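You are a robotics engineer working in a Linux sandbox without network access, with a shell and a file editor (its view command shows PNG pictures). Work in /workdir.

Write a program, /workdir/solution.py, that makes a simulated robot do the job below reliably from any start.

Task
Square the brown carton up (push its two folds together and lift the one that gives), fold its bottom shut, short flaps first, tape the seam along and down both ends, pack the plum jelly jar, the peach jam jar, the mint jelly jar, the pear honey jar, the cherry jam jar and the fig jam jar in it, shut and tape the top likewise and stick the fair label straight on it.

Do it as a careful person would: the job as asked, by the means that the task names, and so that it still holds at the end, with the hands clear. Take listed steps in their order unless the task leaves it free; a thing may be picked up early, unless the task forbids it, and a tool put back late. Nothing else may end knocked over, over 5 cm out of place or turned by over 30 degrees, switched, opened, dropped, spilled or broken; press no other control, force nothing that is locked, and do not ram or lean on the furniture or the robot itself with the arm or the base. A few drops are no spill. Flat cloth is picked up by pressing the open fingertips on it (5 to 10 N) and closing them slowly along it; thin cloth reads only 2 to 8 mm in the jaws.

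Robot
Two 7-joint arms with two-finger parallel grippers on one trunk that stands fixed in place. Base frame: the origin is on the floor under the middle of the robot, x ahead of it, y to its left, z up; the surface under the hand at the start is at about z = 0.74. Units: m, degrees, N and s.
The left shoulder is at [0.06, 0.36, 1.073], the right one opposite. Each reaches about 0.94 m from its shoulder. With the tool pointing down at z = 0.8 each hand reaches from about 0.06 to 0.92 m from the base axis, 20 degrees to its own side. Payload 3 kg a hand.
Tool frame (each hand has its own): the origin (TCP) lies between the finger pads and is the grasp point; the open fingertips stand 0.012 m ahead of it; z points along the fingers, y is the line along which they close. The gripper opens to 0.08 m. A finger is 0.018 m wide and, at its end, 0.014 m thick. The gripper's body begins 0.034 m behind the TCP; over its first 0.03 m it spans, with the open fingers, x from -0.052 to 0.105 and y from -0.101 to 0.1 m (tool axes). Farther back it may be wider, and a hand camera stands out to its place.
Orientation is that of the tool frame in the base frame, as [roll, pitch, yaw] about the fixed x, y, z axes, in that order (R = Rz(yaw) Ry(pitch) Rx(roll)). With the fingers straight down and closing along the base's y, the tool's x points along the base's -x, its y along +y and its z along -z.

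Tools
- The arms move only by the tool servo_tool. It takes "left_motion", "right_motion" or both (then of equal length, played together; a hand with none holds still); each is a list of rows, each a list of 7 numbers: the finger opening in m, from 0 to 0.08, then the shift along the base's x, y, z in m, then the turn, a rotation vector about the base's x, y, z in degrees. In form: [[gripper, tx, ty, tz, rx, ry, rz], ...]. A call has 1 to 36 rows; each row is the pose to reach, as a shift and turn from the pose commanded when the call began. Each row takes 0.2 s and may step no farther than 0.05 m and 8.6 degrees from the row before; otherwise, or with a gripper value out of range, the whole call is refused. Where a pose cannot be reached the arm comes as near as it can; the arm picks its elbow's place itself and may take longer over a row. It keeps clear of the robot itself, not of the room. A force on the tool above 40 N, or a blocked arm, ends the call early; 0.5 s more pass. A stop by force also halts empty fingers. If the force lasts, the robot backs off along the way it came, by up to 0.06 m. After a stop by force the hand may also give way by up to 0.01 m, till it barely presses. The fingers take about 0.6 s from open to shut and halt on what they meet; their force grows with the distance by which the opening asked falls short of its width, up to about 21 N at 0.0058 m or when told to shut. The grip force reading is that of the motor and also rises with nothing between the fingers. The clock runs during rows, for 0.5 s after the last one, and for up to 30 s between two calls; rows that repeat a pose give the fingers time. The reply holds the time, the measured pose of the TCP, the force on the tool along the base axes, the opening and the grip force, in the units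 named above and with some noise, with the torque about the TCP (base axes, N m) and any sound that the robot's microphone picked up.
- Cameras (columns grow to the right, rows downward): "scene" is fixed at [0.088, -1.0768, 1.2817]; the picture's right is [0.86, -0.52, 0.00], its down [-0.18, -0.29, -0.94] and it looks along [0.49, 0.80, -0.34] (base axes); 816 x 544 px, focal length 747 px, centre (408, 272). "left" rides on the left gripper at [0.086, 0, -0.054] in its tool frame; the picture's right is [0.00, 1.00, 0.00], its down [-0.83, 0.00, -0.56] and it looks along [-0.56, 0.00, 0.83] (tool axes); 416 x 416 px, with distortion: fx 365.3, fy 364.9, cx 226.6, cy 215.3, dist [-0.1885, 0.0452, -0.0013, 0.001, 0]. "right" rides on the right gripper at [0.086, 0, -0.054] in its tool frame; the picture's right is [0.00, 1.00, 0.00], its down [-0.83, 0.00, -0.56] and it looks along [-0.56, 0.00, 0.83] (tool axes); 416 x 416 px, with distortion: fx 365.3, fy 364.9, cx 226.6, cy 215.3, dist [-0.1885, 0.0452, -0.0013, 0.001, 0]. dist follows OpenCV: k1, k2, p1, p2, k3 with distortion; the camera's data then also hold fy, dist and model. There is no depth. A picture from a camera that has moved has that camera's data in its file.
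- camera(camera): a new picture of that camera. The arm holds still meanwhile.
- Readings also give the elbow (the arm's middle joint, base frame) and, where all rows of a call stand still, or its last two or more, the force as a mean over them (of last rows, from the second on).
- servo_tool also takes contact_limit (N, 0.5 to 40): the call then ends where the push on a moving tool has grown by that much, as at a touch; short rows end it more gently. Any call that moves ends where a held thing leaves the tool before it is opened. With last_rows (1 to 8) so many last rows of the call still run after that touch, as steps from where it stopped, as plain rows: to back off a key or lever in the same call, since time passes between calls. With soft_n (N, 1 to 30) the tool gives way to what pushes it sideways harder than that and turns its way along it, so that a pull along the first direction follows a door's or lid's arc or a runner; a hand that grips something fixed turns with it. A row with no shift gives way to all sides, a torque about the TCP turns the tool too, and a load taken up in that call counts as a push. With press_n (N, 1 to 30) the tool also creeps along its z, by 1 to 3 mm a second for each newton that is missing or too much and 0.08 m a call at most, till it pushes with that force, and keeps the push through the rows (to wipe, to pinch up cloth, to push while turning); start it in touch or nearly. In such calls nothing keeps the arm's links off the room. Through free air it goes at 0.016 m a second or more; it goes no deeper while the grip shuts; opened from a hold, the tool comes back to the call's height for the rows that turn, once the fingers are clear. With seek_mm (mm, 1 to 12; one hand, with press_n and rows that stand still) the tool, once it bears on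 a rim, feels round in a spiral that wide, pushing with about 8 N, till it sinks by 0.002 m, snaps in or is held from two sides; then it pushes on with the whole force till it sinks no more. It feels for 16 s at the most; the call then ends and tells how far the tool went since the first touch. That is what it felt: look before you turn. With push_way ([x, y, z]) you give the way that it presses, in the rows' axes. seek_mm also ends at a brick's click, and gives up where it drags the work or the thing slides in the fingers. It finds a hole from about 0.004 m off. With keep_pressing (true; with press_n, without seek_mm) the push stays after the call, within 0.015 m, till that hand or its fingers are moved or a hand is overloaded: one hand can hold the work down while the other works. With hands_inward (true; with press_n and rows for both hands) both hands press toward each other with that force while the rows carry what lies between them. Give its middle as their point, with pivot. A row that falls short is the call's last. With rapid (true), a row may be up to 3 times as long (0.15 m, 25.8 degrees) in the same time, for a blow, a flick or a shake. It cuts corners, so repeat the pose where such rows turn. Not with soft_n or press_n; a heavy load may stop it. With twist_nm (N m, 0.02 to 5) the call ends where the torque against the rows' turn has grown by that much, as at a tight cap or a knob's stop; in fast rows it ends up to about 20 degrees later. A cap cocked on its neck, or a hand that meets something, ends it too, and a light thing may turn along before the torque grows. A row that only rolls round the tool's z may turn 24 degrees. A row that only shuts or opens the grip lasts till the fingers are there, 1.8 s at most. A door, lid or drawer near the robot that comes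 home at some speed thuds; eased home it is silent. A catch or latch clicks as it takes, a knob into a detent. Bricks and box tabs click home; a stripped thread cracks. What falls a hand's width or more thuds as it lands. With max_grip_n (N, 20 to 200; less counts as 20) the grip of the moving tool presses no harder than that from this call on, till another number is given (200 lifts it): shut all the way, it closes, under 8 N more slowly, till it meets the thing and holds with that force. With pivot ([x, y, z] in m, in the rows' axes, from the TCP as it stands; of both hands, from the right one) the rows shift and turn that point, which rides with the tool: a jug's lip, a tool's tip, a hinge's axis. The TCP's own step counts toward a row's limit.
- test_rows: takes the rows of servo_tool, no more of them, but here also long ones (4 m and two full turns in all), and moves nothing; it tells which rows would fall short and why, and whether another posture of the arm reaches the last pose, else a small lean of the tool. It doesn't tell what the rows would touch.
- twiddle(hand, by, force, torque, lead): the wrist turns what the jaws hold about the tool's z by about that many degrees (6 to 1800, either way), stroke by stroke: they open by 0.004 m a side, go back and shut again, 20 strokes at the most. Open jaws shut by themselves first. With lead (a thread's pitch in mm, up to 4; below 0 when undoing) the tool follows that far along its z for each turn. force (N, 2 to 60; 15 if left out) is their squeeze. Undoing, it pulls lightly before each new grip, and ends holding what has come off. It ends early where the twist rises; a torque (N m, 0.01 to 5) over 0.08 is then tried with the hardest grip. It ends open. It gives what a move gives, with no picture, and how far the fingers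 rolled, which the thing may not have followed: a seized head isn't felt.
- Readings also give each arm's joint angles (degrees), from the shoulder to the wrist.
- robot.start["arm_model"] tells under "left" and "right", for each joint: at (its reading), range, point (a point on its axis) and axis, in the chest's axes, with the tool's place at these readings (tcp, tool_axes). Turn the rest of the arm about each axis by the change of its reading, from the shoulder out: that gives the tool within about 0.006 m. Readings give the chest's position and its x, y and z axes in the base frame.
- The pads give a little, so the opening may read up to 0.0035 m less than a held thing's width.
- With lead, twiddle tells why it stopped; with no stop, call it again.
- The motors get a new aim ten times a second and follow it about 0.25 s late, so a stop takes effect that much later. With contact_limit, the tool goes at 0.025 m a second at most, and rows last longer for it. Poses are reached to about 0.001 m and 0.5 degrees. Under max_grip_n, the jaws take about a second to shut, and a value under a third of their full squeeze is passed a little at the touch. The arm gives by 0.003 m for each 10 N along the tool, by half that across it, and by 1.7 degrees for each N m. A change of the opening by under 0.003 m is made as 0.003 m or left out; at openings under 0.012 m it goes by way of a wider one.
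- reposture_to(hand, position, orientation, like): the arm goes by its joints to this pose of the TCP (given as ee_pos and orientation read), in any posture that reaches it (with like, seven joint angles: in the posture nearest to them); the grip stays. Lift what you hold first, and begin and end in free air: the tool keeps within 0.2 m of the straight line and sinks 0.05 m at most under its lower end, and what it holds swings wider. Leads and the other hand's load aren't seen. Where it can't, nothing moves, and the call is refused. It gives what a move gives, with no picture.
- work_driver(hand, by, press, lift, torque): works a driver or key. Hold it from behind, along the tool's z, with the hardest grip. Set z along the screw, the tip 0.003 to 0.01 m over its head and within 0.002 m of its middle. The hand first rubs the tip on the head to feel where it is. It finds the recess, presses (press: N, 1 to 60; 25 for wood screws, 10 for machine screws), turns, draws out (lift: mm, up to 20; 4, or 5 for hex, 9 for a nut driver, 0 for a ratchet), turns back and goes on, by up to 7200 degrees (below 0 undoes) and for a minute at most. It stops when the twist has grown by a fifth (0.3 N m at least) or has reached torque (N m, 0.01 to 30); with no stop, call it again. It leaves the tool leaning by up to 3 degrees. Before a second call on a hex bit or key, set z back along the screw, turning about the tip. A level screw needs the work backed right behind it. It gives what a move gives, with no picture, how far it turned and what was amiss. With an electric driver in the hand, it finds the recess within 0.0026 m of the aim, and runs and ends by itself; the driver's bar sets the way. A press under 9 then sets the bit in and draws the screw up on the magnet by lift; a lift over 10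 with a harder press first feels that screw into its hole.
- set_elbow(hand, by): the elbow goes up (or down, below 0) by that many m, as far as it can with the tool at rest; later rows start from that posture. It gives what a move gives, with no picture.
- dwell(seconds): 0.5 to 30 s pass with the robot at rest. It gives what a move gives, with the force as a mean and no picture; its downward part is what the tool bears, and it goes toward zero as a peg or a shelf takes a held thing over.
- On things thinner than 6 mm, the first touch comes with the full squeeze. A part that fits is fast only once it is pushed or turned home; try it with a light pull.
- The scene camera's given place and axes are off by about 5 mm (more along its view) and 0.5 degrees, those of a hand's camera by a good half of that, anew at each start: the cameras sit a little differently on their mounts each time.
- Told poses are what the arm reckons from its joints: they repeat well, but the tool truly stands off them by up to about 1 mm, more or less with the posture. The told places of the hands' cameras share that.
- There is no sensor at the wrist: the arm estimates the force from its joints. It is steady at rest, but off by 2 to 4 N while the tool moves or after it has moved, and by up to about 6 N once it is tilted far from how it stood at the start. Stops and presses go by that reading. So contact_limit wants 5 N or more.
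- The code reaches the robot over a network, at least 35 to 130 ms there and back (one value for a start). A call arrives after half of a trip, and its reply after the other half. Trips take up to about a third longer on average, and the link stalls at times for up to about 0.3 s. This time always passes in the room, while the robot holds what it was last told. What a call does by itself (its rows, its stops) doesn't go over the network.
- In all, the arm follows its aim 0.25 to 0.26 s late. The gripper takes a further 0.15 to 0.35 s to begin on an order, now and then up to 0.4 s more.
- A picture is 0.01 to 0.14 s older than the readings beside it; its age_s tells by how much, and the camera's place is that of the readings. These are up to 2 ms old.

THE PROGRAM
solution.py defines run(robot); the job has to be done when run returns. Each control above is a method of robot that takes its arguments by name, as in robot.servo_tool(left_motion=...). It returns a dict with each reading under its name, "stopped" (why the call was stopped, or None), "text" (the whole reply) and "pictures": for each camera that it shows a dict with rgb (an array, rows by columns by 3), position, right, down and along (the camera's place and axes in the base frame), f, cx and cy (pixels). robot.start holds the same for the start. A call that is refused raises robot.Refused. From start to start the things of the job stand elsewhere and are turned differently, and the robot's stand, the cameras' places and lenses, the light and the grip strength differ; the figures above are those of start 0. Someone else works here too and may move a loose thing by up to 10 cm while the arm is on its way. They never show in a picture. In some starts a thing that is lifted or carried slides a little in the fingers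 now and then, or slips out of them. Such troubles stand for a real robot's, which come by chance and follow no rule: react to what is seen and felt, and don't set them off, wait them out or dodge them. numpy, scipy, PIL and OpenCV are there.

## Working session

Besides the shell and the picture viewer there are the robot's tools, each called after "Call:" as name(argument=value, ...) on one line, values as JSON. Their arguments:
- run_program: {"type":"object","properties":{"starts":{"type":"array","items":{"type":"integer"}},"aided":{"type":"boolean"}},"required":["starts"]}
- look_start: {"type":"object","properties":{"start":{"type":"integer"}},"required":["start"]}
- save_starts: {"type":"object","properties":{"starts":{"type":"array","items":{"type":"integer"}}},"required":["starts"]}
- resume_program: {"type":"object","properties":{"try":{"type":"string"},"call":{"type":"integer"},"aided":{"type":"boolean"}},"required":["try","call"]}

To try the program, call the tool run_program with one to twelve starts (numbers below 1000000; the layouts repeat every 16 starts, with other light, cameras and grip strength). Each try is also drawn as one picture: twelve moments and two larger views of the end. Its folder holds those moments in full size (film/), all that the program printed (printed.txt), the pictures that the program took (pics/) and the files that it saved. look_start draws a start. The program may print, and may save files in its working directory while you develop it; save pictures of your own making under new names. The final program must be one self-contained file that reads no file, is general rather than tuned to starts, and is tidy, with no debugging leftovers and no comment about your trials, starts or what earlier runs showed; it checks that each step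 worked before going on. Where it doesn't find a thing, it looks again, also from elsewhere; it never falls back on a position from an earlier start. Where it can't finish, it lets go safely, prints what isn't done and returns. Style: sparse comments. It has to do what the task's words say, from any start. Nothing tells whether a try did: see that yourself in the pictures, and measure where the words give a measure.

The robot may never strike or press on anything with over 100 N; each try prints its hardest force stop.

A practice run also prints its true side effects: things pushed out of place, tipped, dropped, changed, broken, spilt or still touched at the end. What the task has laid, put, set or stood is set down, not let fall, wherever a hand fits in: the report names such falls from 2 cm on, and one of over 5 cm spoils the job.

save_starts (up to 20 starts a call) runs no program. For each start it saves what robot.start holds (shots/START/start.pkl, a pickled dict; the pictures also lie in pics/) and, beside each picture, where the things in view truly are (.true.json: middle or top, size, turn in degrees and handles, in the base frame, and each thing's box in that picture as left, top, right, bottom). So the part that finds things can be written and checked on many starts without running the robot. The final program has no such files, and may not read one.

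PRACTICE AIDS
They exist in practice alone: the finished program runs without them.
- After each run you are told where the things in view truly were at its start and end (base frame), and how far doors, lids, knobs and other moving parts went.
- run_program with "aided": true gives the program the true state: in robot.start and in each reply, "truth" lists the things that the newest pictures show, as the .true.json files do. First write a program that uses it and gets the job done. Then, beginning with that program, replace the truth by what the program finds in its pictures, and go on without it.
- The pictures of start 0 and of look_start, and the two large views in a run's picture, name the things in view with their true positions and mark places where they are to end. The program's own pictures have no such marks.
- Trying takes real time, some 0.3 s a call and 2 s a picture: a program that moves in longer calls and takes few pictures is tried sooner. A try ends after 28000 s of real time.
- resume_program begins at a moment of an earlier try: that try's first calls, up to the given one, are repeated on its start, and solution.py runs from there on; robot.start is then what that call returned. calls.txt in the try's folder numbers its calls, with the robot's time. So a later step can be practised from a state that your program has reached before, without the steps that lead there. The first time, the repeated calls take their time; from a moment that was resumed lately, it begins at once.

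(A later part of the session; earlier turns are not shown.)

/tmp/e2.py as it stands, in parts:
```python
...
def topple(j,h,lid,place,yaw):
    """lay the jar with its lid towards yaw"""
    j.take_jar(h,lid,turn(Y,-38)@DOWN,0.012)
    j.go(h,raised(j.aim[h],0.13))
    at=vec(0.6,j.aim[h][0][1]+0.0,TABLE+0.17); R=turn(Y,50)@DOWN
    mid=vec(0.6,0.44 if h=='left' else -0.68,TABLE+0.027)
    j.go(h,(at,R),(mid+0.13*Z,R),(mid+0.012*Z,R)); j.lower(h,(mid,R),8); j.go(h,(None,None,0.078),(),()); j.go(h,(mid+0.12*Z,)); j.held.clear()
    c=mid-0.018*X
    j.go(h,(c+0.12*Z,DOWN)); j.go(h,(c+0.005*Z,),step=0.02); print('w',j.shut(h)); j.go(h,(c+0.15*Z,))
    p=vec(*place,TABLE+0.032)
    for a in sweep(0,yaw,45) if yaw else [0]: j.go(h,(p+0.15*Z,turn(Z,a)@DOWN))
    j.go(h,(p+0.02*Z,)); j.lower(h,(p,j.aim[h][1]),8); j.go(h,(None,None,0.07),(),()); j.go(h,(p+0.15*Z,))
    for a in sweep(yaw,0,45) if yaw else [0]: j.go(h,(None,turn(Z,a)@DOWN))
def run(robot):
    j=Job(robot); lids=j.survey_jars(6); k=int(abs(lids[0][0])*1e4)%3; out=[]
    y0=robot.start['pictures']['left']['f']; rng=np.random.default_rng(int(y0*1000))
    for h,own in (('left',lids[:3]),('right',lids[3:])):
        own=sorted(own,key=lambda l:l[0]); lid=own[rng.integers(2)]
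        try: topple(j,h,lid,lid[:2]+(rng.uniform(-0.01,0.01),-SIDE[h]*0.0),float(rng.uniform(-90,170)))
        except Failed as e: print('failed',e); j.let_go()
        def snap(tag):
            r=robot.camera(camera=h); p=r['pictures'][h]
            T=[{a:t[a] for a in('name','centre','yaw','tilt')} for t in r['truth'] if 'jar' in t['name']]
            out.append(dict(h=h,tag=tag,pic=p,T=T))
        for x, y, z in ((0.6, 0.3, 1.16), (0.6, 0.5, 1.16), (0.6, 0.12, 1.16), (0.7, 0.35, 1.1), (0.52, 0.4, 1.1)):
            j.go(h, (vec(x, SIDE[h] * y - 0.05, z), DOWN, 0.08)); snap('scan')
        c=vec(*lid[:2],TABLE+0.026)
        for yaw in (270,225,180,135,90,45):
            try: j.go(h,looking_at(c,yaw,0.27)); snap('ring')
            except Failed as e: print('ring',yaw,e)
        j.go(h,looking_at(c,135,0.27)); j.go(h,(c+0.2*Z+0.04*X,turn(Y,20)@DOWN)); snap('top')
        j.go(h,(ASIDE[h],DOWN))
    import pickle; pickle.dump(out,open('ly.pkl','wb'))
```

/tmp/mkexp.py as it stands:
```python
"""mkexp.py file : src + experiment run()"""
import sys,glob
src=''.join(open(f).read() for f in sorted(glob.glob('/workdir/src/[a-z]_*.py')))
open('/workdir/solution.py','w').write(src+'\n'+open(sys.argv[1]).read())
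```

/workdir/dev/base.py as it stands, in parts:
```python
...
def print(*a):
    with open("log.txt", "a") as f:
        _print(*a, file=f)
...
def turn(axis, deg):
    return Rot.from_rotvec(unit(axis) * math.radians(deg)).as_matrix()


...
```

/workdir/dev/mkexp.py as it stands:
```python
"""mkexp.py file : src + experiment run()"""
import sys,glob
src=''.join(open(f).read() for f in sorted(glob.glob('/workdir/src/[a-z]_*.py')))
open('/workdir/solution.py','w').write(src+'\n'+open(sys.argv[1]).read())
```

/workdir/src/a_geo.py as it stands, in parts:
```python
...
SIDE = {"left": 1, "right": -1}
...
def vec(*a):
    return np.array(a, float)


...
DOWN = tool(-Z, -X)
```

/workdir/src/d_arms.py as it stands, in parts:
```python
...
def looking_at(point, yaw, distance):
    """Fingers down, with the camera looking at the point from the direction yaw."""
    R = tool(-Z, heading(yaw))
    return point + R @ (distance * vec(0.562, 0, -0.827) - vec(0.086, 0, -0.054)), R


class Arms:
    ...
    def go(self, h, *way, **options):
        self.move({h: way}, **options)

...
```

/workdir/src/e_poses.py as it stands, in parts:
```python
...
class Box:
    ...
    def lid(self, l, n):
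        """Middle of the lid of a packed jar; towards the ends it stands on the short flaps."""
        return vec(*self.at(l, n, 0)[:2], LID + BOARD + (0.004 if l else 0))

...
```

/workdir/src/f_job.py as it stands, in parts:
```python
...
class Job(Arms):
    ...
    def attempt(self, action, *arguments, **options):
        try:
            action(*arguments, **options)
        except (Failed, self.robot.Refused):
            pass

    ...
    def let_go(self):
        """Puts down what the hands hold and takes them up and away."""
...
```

Call:
run_program(starts=[9,2,7,4], aided=true)

```text
start 9: the program crashed; ended at 46 s after 40 calls; force stops 0; side effects: none; picture: runs/069_start9/film.png
truly, at the start (base frame, m): brown carton middle [0.75, -0.028, 0.742], turned -90.0 degrees; plum jelly jar middle [0.68, 0.143, 0.772], turned -65.0 degrees; brown carton inside top [0.71, -0.028, 0.816], turned -90.0 degrees; peach jam jar middle [0.766, 0.143, 0.772], turned -52.0 degrees; mint jelly jar middle [0.852, 0.143, 0.772], turned -74.0 degrees; pear honey jar middle [0.68, -0.343, 0.772], turned -120.0 degrees; cherry jam jar middle [0.766, -0.343, 0.772], turned -102.0 degrees; fig jam jar middle [0.852, -0.343, 0.772], turned -115.0 degrees; fair label middle [0.778, 0.27, 0.815], turned -90.0 degrees; brown carton right bottom flap middle [0.671, -0.205, 0.744], turned to -0.0 degrees (shut 90.0, open 0.0); brown carton back bottom flap middle [0.667, -0.173, 0.751], turned to 0.0 degrees (shut 90.0, open 0.0); brown carton left bottom flap middle [0.671, 0.005, 0.748], turned to 0.0 degrees (shut 90.0, open 0.0); brown carton back wall middle [0.75, -0.173, 0.751], turned to 178.0 degrees (shut 90.0, open 0.0); brown carton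 front bottom flap middle [0.667, -0.028, 0.742], turned to 0.0 degrees (shut 90.0, open 0.0); brown carton left wall middle [0.75, 0.005, 0.748], turned to 2.0 degrees (shut 90.0, open 0.0); label feeder middle [0.811, 0.27, 0.777], turned -90.0 degrees
truly, at the end (base frame, m): brown carton middle [0.75, -0.028, 0.742], turned -90.0 degrees; plum jelly jar middle [0.68, 0.143, 0.772], turned -65.0 degrees; brown carton inside top [0.71, -0.028, 0.816], turned -90.0 degrees; peach jam jar middle [0.766, 0.143, 0.772], turned -52.0 degrees; mint jelly jar middle [0.852, 0.143, 0.772], turned -74.0 degrees; pear honey jar middle [0.68, -0.343, 0.772], turned -120.0 degrees; cherry jam jar middle [0.766, -0.343, 0.772], turned -102.0 degrees; fig jam jar middle [0.852, -0.343, 0.772], turned -115.0 degrees; fair label middle [0.778, 0.27, 0.815], turned -90.0 degrees; label feeder middle [0.811, 0.27, 0.777], turned -90.0 degrees; brown carton left wall middle [0.75, 0.005, 0.748], turned to 2.0 degrees (shut 90.0, open 0.0); brown carton left top flap middle [0.829, 0.005, 0.748], turned to 0.0 degrees (shut 90.0, open 0.0); brown carton left bottom flap middle [0.671, 0.005, 0.748], turned to 0.0 degrees (shut 90.0, open 0.0); brown carton front top flap middle [0.833, -0.028, 0.742], turned to 0.0 degrees (shut 90.0, open 0.0); brown carton front bottom flap middle [0.667, -0.028, 0.742], turned to 0.0 degrees (shut 90.0, open 0.0); brown carton back wall middle [0.75, -0.173, 0.751], turned to 178.0 degrees (shut 90.0, open 0.0)
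truly, parts that move: brown carton right bottom flap turns from 90 (shut) to 0 (open) degrees: -0 at the start, -0 to -0 on the way, -0 at the end; brown carton back bottom flap turns from 90 (shut) to 0 (open) degrees: 0 at the start, 0 to 0 on the way, 0 at the end; brown carton left bottom flap turns from 90 (shut) to 0 (open) degrees: 0 at the start, 0 to 0 on the way, 0 at the end; brown carton back wall turns from 90 (shut) to 0 (open) degrees: 178 at the start, 178 to 178 on the way, 178 at the end; brown carton front bottom flap turns from 90 (shut) to 0 (open) degrees: 0 at the start, 0 to 0 on the way, 0 at the end; brown carton left wall turns from 90 (shut) to 0 (open) degrees: 2 at the start, 2 to 2 on the way, 2 at the end; brown carton back top flap turns from 90 (shut) to 0 (open) degrees: 0 at the start, 0 to 0 on the way, 0 at the end; brown carton left top flap turns from 90 (shut) to 0 (open) degrees: 0 at the start, 0 to 0 on the way, 0 at the end
failed stopped in row 1 (left hand): the force on the tool changed by as much as was asked; the commanded pose now lies on the row's line, as far along as the tool got
Traceback (most recent call last):
  File "solution.py", line 1392, in run
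    j.go(h,looking_at(c,135,0.27)); j.go(h,(c+0.2*Z+0.04*X,turn(Y,20)@DOWN)); snap('top')
                                    ~~~~^^^^^^^^^^^^^^^^^^^^^^^^^^^^^^^^^^^^
  File "solution.py", line 536, in go
    self.move({h: way}, **options)
    ~~~~~~~~~^^^^^^^^^^^^^^^^^^^^^
  File "solution.py", line 524, in move
    raise Failed(trouble)
<run_path>.Failed: left hand out of reach, approached as far as the arm can: row 5 (row 5: the arm is stretched; short by 0.005 m and 2.0 degrees)

start 2: the program crashed; ended at 47 s after 40 calls; force stops 0; side effects: none; picture: runs/069_start2/film.png
truly, at the start (base frame, m): brown carton middle [0.685, -0.031, 0.742], turned -81.0 degrees; plum jelly jar middle [0.648, 0.153, 0.772], turned -34.0 degrees; brown carton inside top [0.646, -0.037, 0.816], turned -81.0 degrees; peach jam jar middle [0.764, 0.15, 0.772], turned -50.0 degrees; mint jelly jar middle [0.853, 0.153, 0.772], turned -96.0 degrees; pear honey jar middle [0.644, -0.349, 0.772], turned -134.0 degrees; cherry jam jar middle [0.747, -0.308, 0.772], turned -104.0 degrees; fig jam jar middle [0.859, -0.342, 0.772], turned -105.0 degrees; fair label middle [0.7, 0.273, 0.815], turned -69.0 degrees; brown carton back bottom flap middle [0.626, -0.187, 0.751], turned to 0.0 degrees (shut 90.0, open 0.0); brown carton right bottom flap middle [0.635, -0.218, 0.744], turned to -0.0 degrees (shut 90.0, open 0.0); brown carton back wall middle [0.708, -0.174, 0.751], turned to 178.0 degrees (shut 90.0, open 0.0); label feeder middle [0.731, 0.285, 0.777], turned -69.0 degrees; brown carton front bottom flap middle [0.604, -0.044, 0.742], turned to 0.0 degrees (shut 90.0, open 0.0); brown carton back top flap middle [0.79, -0.161, 0.751], turned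 to 0.0 degrees (shut 90.0, open 0.0); brown carton left bottom flap middle [0.603, -0.011, 0.748], turned to 0.0 degrees (shut 90.0, open 0.0)
truly, at the end (base frame, m): brown carton middle [0.685, -0.031, 0.742], turned -81.0 degrees; plum jelly jar middle [0.647, 0.153, 0.772], turned -34.0 degrees; brown carton inside top [0.646, -0.037, 0.816], turned -81.0 degrees; peach jam jar middle [0.764, 0.15, 0.772], turned -50.0 degrees; mint jelly jar middle [0.853, 0.153, 0.772], turned -96.0 degrees; pear honey jar middle [0.644, -0.349, 0.772], turned -134.0 degrees; cherry jam jar middle [0.747, -0.308, 0.772], turned -104.0 degrees; fig jam jar middle [0.859, -0.342, 0.772], turned -105.0 degrees; fair label middle [0.7, 0.273, 0.815], turned -69.0 degrees; label feeder middle [0.731, 0.285, 0.777], turned -69.0 degrees; brown carton left top flap middle [0.758, 0.014, 0.748], turned to 0.0 degrees (shut 90.0, open 0.0); brown carton front top flap middle [0.767, -0.018, 0.742], turned to 0.0 degrees (shut 90.0, open 0.0); brown carton left wall middle [0.68, 0.001, 0.748], turned to 2.0 degrees (shut 90.0, open 0.0); brown carton left bottom flap middle [0.603, -0.011, 0.748], turned to 0.0 degrees (shut 90.0, open 0.0); brown carton front bottom flap middle [0.604, -0.044, 0.742], turned to 0.0 degrees (shut 90.0, open 0.0); brown carton back top flap middle [0.79, -0.161, 0.751], turned to 0.0 degrees (shut 90.0, open 0.0)
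truly, parts that move: brown carton back bottom flap turns from 90 (shut) to 0 (open) degrees: 0 at the start, 0 to 0 on the way, 0 at the end; brown carton right bottom flap turns from 90 (shut) to 0 (open) degrees: -0 at the start, -0 to -0 on the way, -0 at the end; brown carton back wall turns from 90 (shut) to 0 (open) degrees: 178 at the start, 178 to 178 on the way, 178 at the end; brown carton front bottom flap turns from 90 (shut) to 0 (open) degrees: 0 at the start, 0 to 0 on the way, 0 at the end; brown carton back top flap turns from 90 (shut) to 0 (open) degrees: 0 at the start, 0 to 0 on the way, 0 at the end; brown carton left bottom flap turns from 90 (shut) to 0 (open) degrees: 0 at the start, 0 to 0 on the way, 0 at the end; brown carton left wall turns from 90 (shut) to 0 (open) degrees: 2 at the start, 2 to 2 on the way, 2 at the end; brown carton left top flap turns from 90 (shut) to 0 (open) degrees: 0 at the start, 0 to 0 on the way, 0 at the end
failed stopped in row 1 (left hand): the force on the tool changed by as much as was asked; the commanded pose now lies on the row's line, as far along as the tool got
Traceback (most recent call last):
  File "solution.py", line 1392, in run
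    j.go(h,looking_at(c,135,0.27)); j.go(h,(c+0.2*Z+0.04*X,turn(Y,20)@DOWN)); snap('top')
                                    ~~~~^^^^^^^^^^^^^^^^^^^^^^^^^^^^^^^^^^^^
  File "solution.py", line 536, in go
    self.move({h: way}, **options)
    ~~~~~~~~~^^^^^^^^^^^^^^^^^^^^^
  File "solution.py", line 524, in move
    raise Failed(trouble)
<run_path>.Failed: left hand out of reach, approached as far as the arm can: row 6 (row 6: the arm is stretched; short by 0.015 m and 7.0 degrees)

start 7: the program crashed; ended at 51 s after 40 calls; force stops 0; side effects: none; picture: runs/069_start7/film.png
truly, at the start (base frame, m): brown carton middle [0.726, -0.035, 0.742], turned -90.0 degrees; plum jelly jar middle [0.649, 0.132, 0.772], turned -65.0 degrees; brown carton inside top [0.686, -0.035, 0.816], turned -90.0 degrees; peach jam jar middle [0.741, 0.133, 0.772], turned -45.0 degrees; mint jelly jar middle [0.841, 0.149, 0.772], turned -67.0 degrees; pear honey jar middle [0.606, -0.353, 0.772], turned -117.0 degrees; cherry jam jar middle [0.748, -0.326, 0.772], turned -94.0 degrees; fig jam jar middle [0.886, -0.322, 0.772], turned -131.0 degrees; fair label middle [0.809, 0.292, 0.815], turned -66.0 degrees; brown carton back bottom flap middle [0.643, -0.18, 0.751], turned to 0.0 degrees (shut 90.0, open 0.0); brown carton right bottom flap middle [0.647, -0.213, 0.744], turned to -0.0 degrees (shut 90.0, open 0.0); brown carton right wall middle [0.725, -0.213, 0.744], turned to 2.0 degrees (shut 90.0, open 0.0); brown carton back wall middle [0.726, -0.18, 0.751], turned to 178.0 degrees (shut 90.0, open 0.0); label feeder middle [0.839, 0.305, 0.777], turned -66.0 degrees; brown carton right top flap middle [0.804, -0.213, 0.744], turned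 to -0.0 degrees (shut 90.0, open 0.0); brown carton back top flap middle [0.808, -0.18, 0.751], turned to 0.0 degrees (shut 90.0, open 0.0)
truly, at the end (base frame, m): brown carton middle [0.726, -0.035, 0.742], turned -90.0 degrees; plum jelly jar middle [0.648, 0.132, 0.772], turned -65.0 degrees; brown carton inside top [0.686, -0.035, 0.816], turned -90.0 degrees; peach jam jar middle [0.741, 0.133, 0.772], turned -45.0 degrees; mint jelly jar middle [0.841, 0.149, 0.772], turned -67.0 degrees; pear honey jar middle [0.606, -0.353, 0.772], turned -117.0 degrees; cherry jam jar middle [0.748, -0.326, 0.772], turned -94.0 degrees; fig jam jar middle [0.886, -0.322, 0.772], turned -131.0 degrees; fair label middle [0.809, 0.292, 0.815], turned -66.0 degrees; brown carton left wall middle [0.726, -0.003, 0.748], turned to 2.0 degrees (shut 90.0, open 0.0); label feeder middle [0.839, 0.305, 0.777], turned -66.0 degrees; brown carton left top flap middle [0.805, -0.003, 0.748], turned to 0.0 degrees (shut 90.0, open 0.0); brown carton left bottom flap middle [0.647, -0.002, 0.748], turned to 0.0 degrees (shut 90.0, open 0.0); brown carton front top flap middle [0.809, -0.036, 0.742], turned to 0.0 degrees (shut 90.0, open 0.0); brown carton front bottom flap middle [0.643, -0.035, 0.742], turned to 0.0 degrees (shut 90.0, open 0.0); brown carton back wall middle [0.726, -0.18, 0.751], turned to 178.0 degrees (shut 90.0, open 0.0)
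truly, parts that move: brown carton back bottom flap turns from 90 (shut) to 0 (open) degrees: 0 at the start, 0 to 0 on the way, 0 at the end; brown carton right bottom flap turns from 90 (shut) to 0 (open) degrees: -0 at the start, -0 to -0 on the way, -0 at the end; brown carton right wall turns from 90 (shut) to 0 (open) degrees: 2 at the start, 2 to 2 on the way, 2 at the end; brown carton back wall turns from 90 (shut) to 0 (open) degrees: 178 at the start, 178 to 178 on the way, 178 at the end; brown carton right top flap turns from 90 (shut) to 0 (open) degrees: -0 at the start, -0 to -0 on the way, -0 at the end; brown carton back top flap turns from 90 (shut) to 0 (open) degrees: 0 at the start, 0 to 0 on the way, 0 at the end; brown carton front bottom flap turns from 90 (shut) to 0 (open) degrees: 0 at the start, 0 to 0 on the way, 0 at the end; brown carton left wall turns from 90 (shut) to 0 (open) degrees: 2 at the start, 2 to 2 on the way, 2 at the end
failed stopped in row 1 (left hand): the force on the tool changed by as much as was asked; the commanded pose now lies on the row's line, as far along as the tool got
Traceback (most recent call last):
  File "solution.py", line 1392, in run
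    j.go(h,looking_at(c,135,0.27)); j.go(h,(c+0.2*Z+0.04*X,turn(Y,20)@DOWN)); snap('top')
                                    ~~~~^^^^^^^^^^^^^^^^^^^^^^^^^^^^^^^^^^^^
  File "solution.py", line 536, in go
    self.move({h: way}, **options)
    ~~~~~~~~~^^^^^^^^^^^^^^^^^^^^^
  File "solution.py", line 524, in move
    raise Failed(trouble)
<run_path>.Failed: left hand out of reach, approached as far as the arm can: row 7 (row 7: the arm is stretched; short by 0.017 m and 7.0 degrees)

start 4: the program crashed; ended at 50 s after 40 calls; force stops 0; side effects: none; picture: runs/069_start4/film.png
truly, at the start (base frame, m): brown carton middle [0.756, -0.048, 0.742], turned -83.0 degrees; plum jelly jar middle [0.643, 0.13, 0.772], turned -72.0 degrees; brown carton inside top [0.717, -0.053, 0.816], turned -83.0 degrees; peach jam jar middle [0.735, 0.136, 0.772], turned -49.0 degrees; mint jelly jar middle [0.846, 0.131, 0.772], turned -64.0 degrees; pear honey jar middle [0.632, -0.333, 0.772], turned -85.0 degrees; cherry jam jar middle [0.734, -0.339, 0.772], turned -129.0 degrees; fig jam jar middle [0.84, -0.372, 0.772], turned -98.0 degrees; fair label middle [0.774, 0.278, 0.815], turned -71.0 degrees; brown carton back bottom flap middle [0.692, -0.202, 0.751], turned to 0.0 degrees (shut 90.0, open 0.0); brown carton right bottom flap middle [0.7, -0.234, 0.744], turned to -0.0 degrees (shut 90.0, open 0.0); brown carton front bottom flap middle [0.674, -0.058, 0.742], turned to 0.0 degrees (shut 90.0, open 0.0); brown carton back wall middle [0.774, -0.191, 0.751], turned to 178.0 degrees (shut 90.0, open 0.0); brown carton left bottom flap middle [0.674, -0.025, 0.748], turned to 0.0 degrees (shut 90.0, open 0.0); brown carton left wall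 middle [0.752, -0.015, 0.748], turned to 2.0 degrees (shut 90.0, open 0.0); label feeder middle [0.805, 0.289, 0.777], turned -71.0 degrees
truly, at the end (base frame, m): brown carton middle [0.756, -0.048, 0.742], turned -83.0 degrees; plum jelly jar middle [0.643, 0.13, 0.772], turned -72.0 degrees; brown carton inside top [0.717, -0.053, 0.816], turned -83.0 degrees; peach jam jar middle [0.721, 0.2, 0.772], turned -48.0 degrees; mint jelly jar middle [0.846, 0.131, 0.772], turned -64.0 degrees; pear honey jar middle [0.632, -0.333, 0.772], turned -85.0 degrees; cherry jam jar middle [0.734, -0.339, 0.772], turned -129.0 degrees; fig jam jar middle [0.84, -0.372, 0.772], turned -98.0 degrees; fair label middle [0.774, 0.278, 0.815], turned -71.0 degrees; label feeder middle [0.805, 0.289, 0.777], turned -71.0 degrees; brown carton left wall middle [0.752, -0.015, 0.748], turned to 2.0 degrees (shut 90.0, open 0.0); brown carton left top flap middle [0.83, -0.005, 0.748], turned to 0.0 degrees (shut 90.0, open 0.0); brown carton left bottom flap middle [0.674, -0.025, 0.748], turned to 0.0 degrees (shut 90.0, open 0.0); brown carton front top flap middle [0.838, -0.037, 0.742], turned to 0.0 degrees (shut 90.0, open 0.0); brown carton front bottom flap middle [0.674, -0.058, 0.742], turned to 0.0 degrees (shut 90.0, open 0.0); red tape gun middle [0.758, -0.495, 0.769], turned 0.0 degrees
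truly, parts that move: brown carton back bottom flap turns from 90 (shut) to 0 (open) degrees: 0 at the start, 0 to 0 on the way, 0 at the end; brown carton right bottom flap turns from 90 (shut) to 0 (open) degrees: -0 at the start, -0 to -0 on the way, -0 at the end; brown carton front bottom flap turns from 90 (shut) to 0 (open) degrees: 0 at the start, 0 to 0 on the way, 0 at the end; brown carton back wall turns from 90 (shut) to 0 (open) degrees: 178 at the start, 178 to 178 on the way, 178 at the end; brown carton left bottom flap turns from 90 (shut) to 0 (open) degrees: 0 at the start, 0 to 0 on the way, 0 at the end; brown carton left wall turns from 90 (shut) to 0 (open) degrees: 2 at the start, 2 to 2 on the way, 2 at the end; brown carton back top flap turns from 90 (shut) to 0 (open) degrees: 0 at the start, 0 to 0 on the way, 0 at the end; brown carton left top flap turns from 90 (shut) to 0 (open) degrees: 0 at the start, 0 to 0 on the way, 0 at the end
failed stopped in row 1 (left hand): the force on the tool changed by as much as was asked; the commanded pose now lies on the row's line, as far along as the tool got
Traceback (most recent call last):
  File "solution.py", line 1392, in run
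    j.go(h,looking_at(c,135,0.27)); j.go(h,(c+0.2*Z+0.04*X,turn(Y,20)@DOWN)); snap('top')
                                    ~~~~^^^^^^^^^^^^^^^^^^^^^^^^^^^^^^^^^^^^
  File "solution.py", line 536, in go
    self.move({h: way}, **options)
    ~~~~~~~~~^^^^^^^^^^^^^^^^^^^^^
  File "solution.py", line 524, in move
    raise Failed(trouble)
<run_path>.Failed: left hand out of reach, approached as far as the arm can: row 7 (row 7: the arm is stretched; short by 0.012 m and 5.0 degrees)
```

```bash
cd /workdir; python - <<'E'
s=open('/tmp/e2.py').read()
s=s.replace("turn(Y,-38)@DOWN,0.012","turn(Y,-33)@DOWN,0.007").replace("c=mid-0.018*X","c=mid-0.022*X").replace("mid=vec(0.6,0.44","mid=vec(0.64,0.44")
s=s.replace("""        j.go(h,looking_at(c,135,0.27)); j.go(h,(c+0.2*Z+0.04*X,turn(Y,20)@DOWN)); snap('top')
""","""        j.attempt(j.go,h,looking_at(c,135,0.27))
""")
s=s.replace("""        try: topple(j,h,lid,lid[:2]+(rng.uniform(-0.01,0.01),-SIDE[h]*0.0),float(rng.uniform(-90,170)))
        except Failed as e: print('failed',e); j.let_go()
""","""        yaw=float(rng.uniform(-90,150)); print(h,lid,yaw)
        try: topple(j,h,lid,lid[:2]+(rng.uniform(-0.01,0.01),-SIDE[h]*0.0),yaw)
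        except Failed as e: print('failed',str(e)[:60]); j.let_go()
""").replace("print('ring',yaw,e)","print('ring',yaw)")
open('/tmp/e2.py','w').write(s)
E
python dev/mkexp.py /tmp/e2.py
```

```text
(no output)
```

Call:
run_program(starts=[7], aided=true)

```text
start 7: the program ran to its end; ended at 100 s after 76 calls; force stops 0; side effects: none; picture: runs/070_start7/film.png
truly, at the start (base frame, m): brown carton middle [0.726, -0.035, 0.742], turned -90.0 degrees; plum jelly jar middle [0.649, 0.132, 0.772], turned -65.0 degrees; brown carton inside top [0.686, -0.035, 0.816], turned -90.0 degrees; peach jam jar middle [0.741, 0.133, 0.772], turned -45.0 degrees; mint jelly jar middle [0.841, 0.149, 0.772], turned -67.0 degrees; pear honey jar middle [0.606, -0.353, 0.772], turned -117.0 degrees; cherry jam jar middle [0.748, -0.326, 0.772], turned -94.0 degrees; fig jam jar middle [0.886, -0.322, 0.772], turned -131.0 degrees; fair label middle [0.809, 0.292, 0.815], turned -66.0 degrees; brown carton back bottom flap middle [0.643, -0.18, 0.751], turned to 0.0 degrees (shut 90.0, open 0.0); brown carton right bottom flap middle [0.647, -0.213, 0.744], turned to -0.0 degrees (shut 90.0, open 0.0); brown carton right wall middle [0.725, -0.213, 0.744], turned to 2.0 degrees (shut 90.0, open 0.0); brown carton back wall middle [0.726, -0.18, 0.751], turned to 178.0 degrees (shut 90.0, open 0.0); label feeder middle [0.839, 0.305, 0.777], turned -66.0 degrees; brown carton right top flap middle [0.804, -0.213, 0.744], turned to -0.0 degrees (shut 90.0, open 0.0); brown carton back top flap middle [0.808, -0.18, 0.751], turned to 0.0 degrees (shut 90.0, open 0.0)
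truly, at the end (base frame, m): brown carton middle [0.726, -0.035, 0.742], turned -90.0 degrees; plum jelly jar middle [0.649, 0.132, 0.772], turned -65.0 degrees; brown carton inside top [0.686, -0.035, 0.816], turned -90.0 degrees; peach jam jar middle [0.741, 0.133, 0.772], turned -45.0 degrees; mint jelly jar middle [0.841, 0.149, 0.772], turned -67.0 degrees; pear honey jar middle [0.604, -0.353, 0.772], turned -116.0 degrees; cherry jam jar middle [0.748, -0.326, 0.772], turned -94.0 degrees; fig jam jar middle [0.886, -0.322, 0.772], turned -131.0 degrees; fair label middle [0.809, 0.292, 0.815], turned -66.0 degrees; label feeder middle [0.839, 0.305, 0.777], turned -66.0 degrees; brown carton right bottom flap middle [0.647, -0.213, 0.744], turned to -0.0 degrees (shut 90.0, open 0.0); red tape gun middle [0.84, -0.506, 0.769], turned 17.0 degrees; brown carton back bottom flap middle [0.643, -0.18, 0.751], turned to 0.0 degrees (shut 90.0, open 0.0)
truly, parts that move: brown carton back bottom flap turns from 90 (shut) to 0 (open) degrees: 0 at the start, 0 to 0 on the way, 0 at the end; brown carton right bottom flap turns from 90 (shut) to 0 (open) degrees: -0 at the start, -0 to -0 on the way, -0 at the end; brown carton right wall turns from 90 (shut) to 0 (open) degrees: 2 at the start, 2 to 2 on the way, 2 at the end; brown carton back wall turns from 90 (shut) to 0 (open) degrees: 178 at the start, 178 to 178 on the way, 178 at the end; brown carton right top flap turns from 90 (shut) to 0 (open) degrees: -0 at the start, -0 to -0 on the way, -0 at the end; brown carton back top flap turns from 90 (shut) to 0 (open) degrees: 0 at the start, 0 to 0 on the way, 0 at the end; brown carton front bottom flap turns from 90 (shut) to 0 (open) degrees: 0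 at the start, 0 to 0 on the way, 0 at the end; brown carton left wall turns from 90 (shut) to 0 (open) degrees: 2 at the start, 2 to 2 on the way, 2 at the end
left [0.7374 0.1336 0.805 ] 37.911686021167824
failed stopped in row 1 (left hand): the force on the tool changed 
right [ 0.7471 -0.3258  0.805 ] 84.52163151800059
failed stopped in row 1 (right hand): the force on the tool changed
```

```bash
cd /workdir; sed -i 's/lid=own\[rng.integers(2)\]/lid=own[0]/; s/turn(Y,-33)@DOWN,0.007/turn(Y,-30)@DOWN,0.005/; s/R=turn(Y,50)@DOWN/R=turn(Y,53)@DOWN/' /tmp/e2.py; python dev/mkexp.py /tmp/e2.py
```

```text
(no output)
```

Call:
run_program(starts=[7], aided=true)

```text
start 7: the program ran to its end; ended at 141 s after 93 calls; force stops 0; side effects: none; picture: runs/071_start7/film.png
truly, at the start (base frame, m): brown carton middle [0.726, -0.035, 0.742], turned -90.0 degrees; plum jelly jar middle [0.649, 0.132, 0.772], turned -65.0 degrees; brown carton inside top [0.686, -0.035, 0.816], turned -90.0 degrees; peach jam jar middle [0.741, 0.133, 0.772], turned -45.0 degrees; mint jelly jar middle [0.841, 0.149, 0.772], turned -67.0 degrees; pear honey jar middle [0.606, -0.353, 0.772], turned -117.0 degrees; cherry jam jar middle [0.748, -0.326, 0.772], turned -94.0 degrees; fig jam jar middle [0.886, -0.322, 0.772], turned -131.0 degrees; fair label middle [0.809, 0.292, 0.815], turned -66.0 degrees; brown carton back bottom flap middle [0.643, -0.18, 0.751], turned to 0.0 degrees (shut 90.0, open 0.0); brown carton right bottom flap middle [0.647, -0.213, 0.744], turned to -0.0 degrees (shut 90.0, open 0.0); brown carton right wall middle [0.725, -0.213, 0.744], turned to 2.0 degrees (shut 90.0, open 0.0); brown carton back wall middle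 [0.726, -0.18, 0.751], turned to 178.0 degrees (shut 90.0, open 0.0); label feeder middle [0.839, 0.305, 0.777], turned -66.0 degrees; brown carton right top flap middle [0.804, -0.213, 0.744], turned to -0.0 degrees (shut 90.0, open 0.0); brown carton back top flap middle [0.808, -0.18, 0.751], turned to 0.0 degrees (shut 90.0, open 0.0)
truly, at the end (base frame, m): brown carton middle [0.726, -0.035, 0.742], turned -90.0 degrees; plum jelly jar middle [0.643, 0.13, 0.766], turned -57.0 degrees; brown carton inside top [0.686, -0.035, 0.816], turned -90.0 degrees; peach jam jar middle [0.741, 0.133, 0.772], turned -45.0 degrees; mint jelly jar middle [0.841, 0.149, 0.772], turned -67.0 degrees; pear honey jar middle [0.606, -0.353, 0.772], turned -117.0 degrees; cherry jam jar middle [0.748, -0.326, 0.772], turned -94.0 degrees; fig jam jar middle [0.886, -0.322, 0.772], turned -131.0 degrees; fair label middle [0.809, 0.292, 0.815], turned -66.0 degrees; label feeder middle [0.839, 0.305, 0.777], turned -66.0 degrees; brown carton right bottom flap middle [0.647, -0.213, 0.744], turned to -0.0 degrees (shut 90.0, open 0.0); red tape gun middle [0.84, -0.506, 0.769], turned 17.0 degrees; brown carton back bottom flap middle [0.643, -0.18, 0.751], turned to 0.0 degrees (shut 90.0, open 0.0)
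truly, parts that move: brown carton back bottom flap turns from 90 (shut) to 0 (open) degrees: 0 at the start, 0 to 0 on the way, 0 at the end; brown carton right bottom flap turns from 90 (shut) to 0 (open) degrees: -0 at the start, -0 to -0 on the way, -0 at the end; brown carton right wall turns from 90 (shut) to 0 (open) degrees: 2 at the start, 2 to 2 on the way, 2 at the end; brown carton back wall turns from 90 (shut) to 0 (open) degrees: 178 at the start, 178 to 178 on the way, 178 at the end; brown carton right top flap turns from 90 (shut) to 0 (open) degrees: -0 at the start, -0 to -0 on the way, -0 at the end; brown carton back top flap turns from 90 (shut) to 0 (open) degrees: 0 at the start, 0 to 0 on the way, 0 at the end; brown carton front bottom flap turns from 90 (shut) to 0 (open) degrees: 0 at the start, 0 to 0 on the way, 0 at the end; brown carton left bottom flap turns from 90 (shut) to 0 (open) degrees: 0 at the start, 0 to 0 on the way, 0 at the end
left [0.6457 0.1321 0.805 ] 32.989678734553735
w 0.0506
right [ 0.6043 -0.3524  0.805 ] -64.8576869075711
failed right hand out of reach, approached as far as the arm can: r
```

```bash
cd /workdir; ls; wc -l src/*.py
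```

```text
__pycache__
dev
pics
runs
shots
solution.py
src
start0
v
   69 src/a_geo.py
  121 src/b_see.py
  250 src/c_fit.py
  119 src/d_arms.py
  162 src/e_poses.py
  637 src/f_job.py
 1358 total
```

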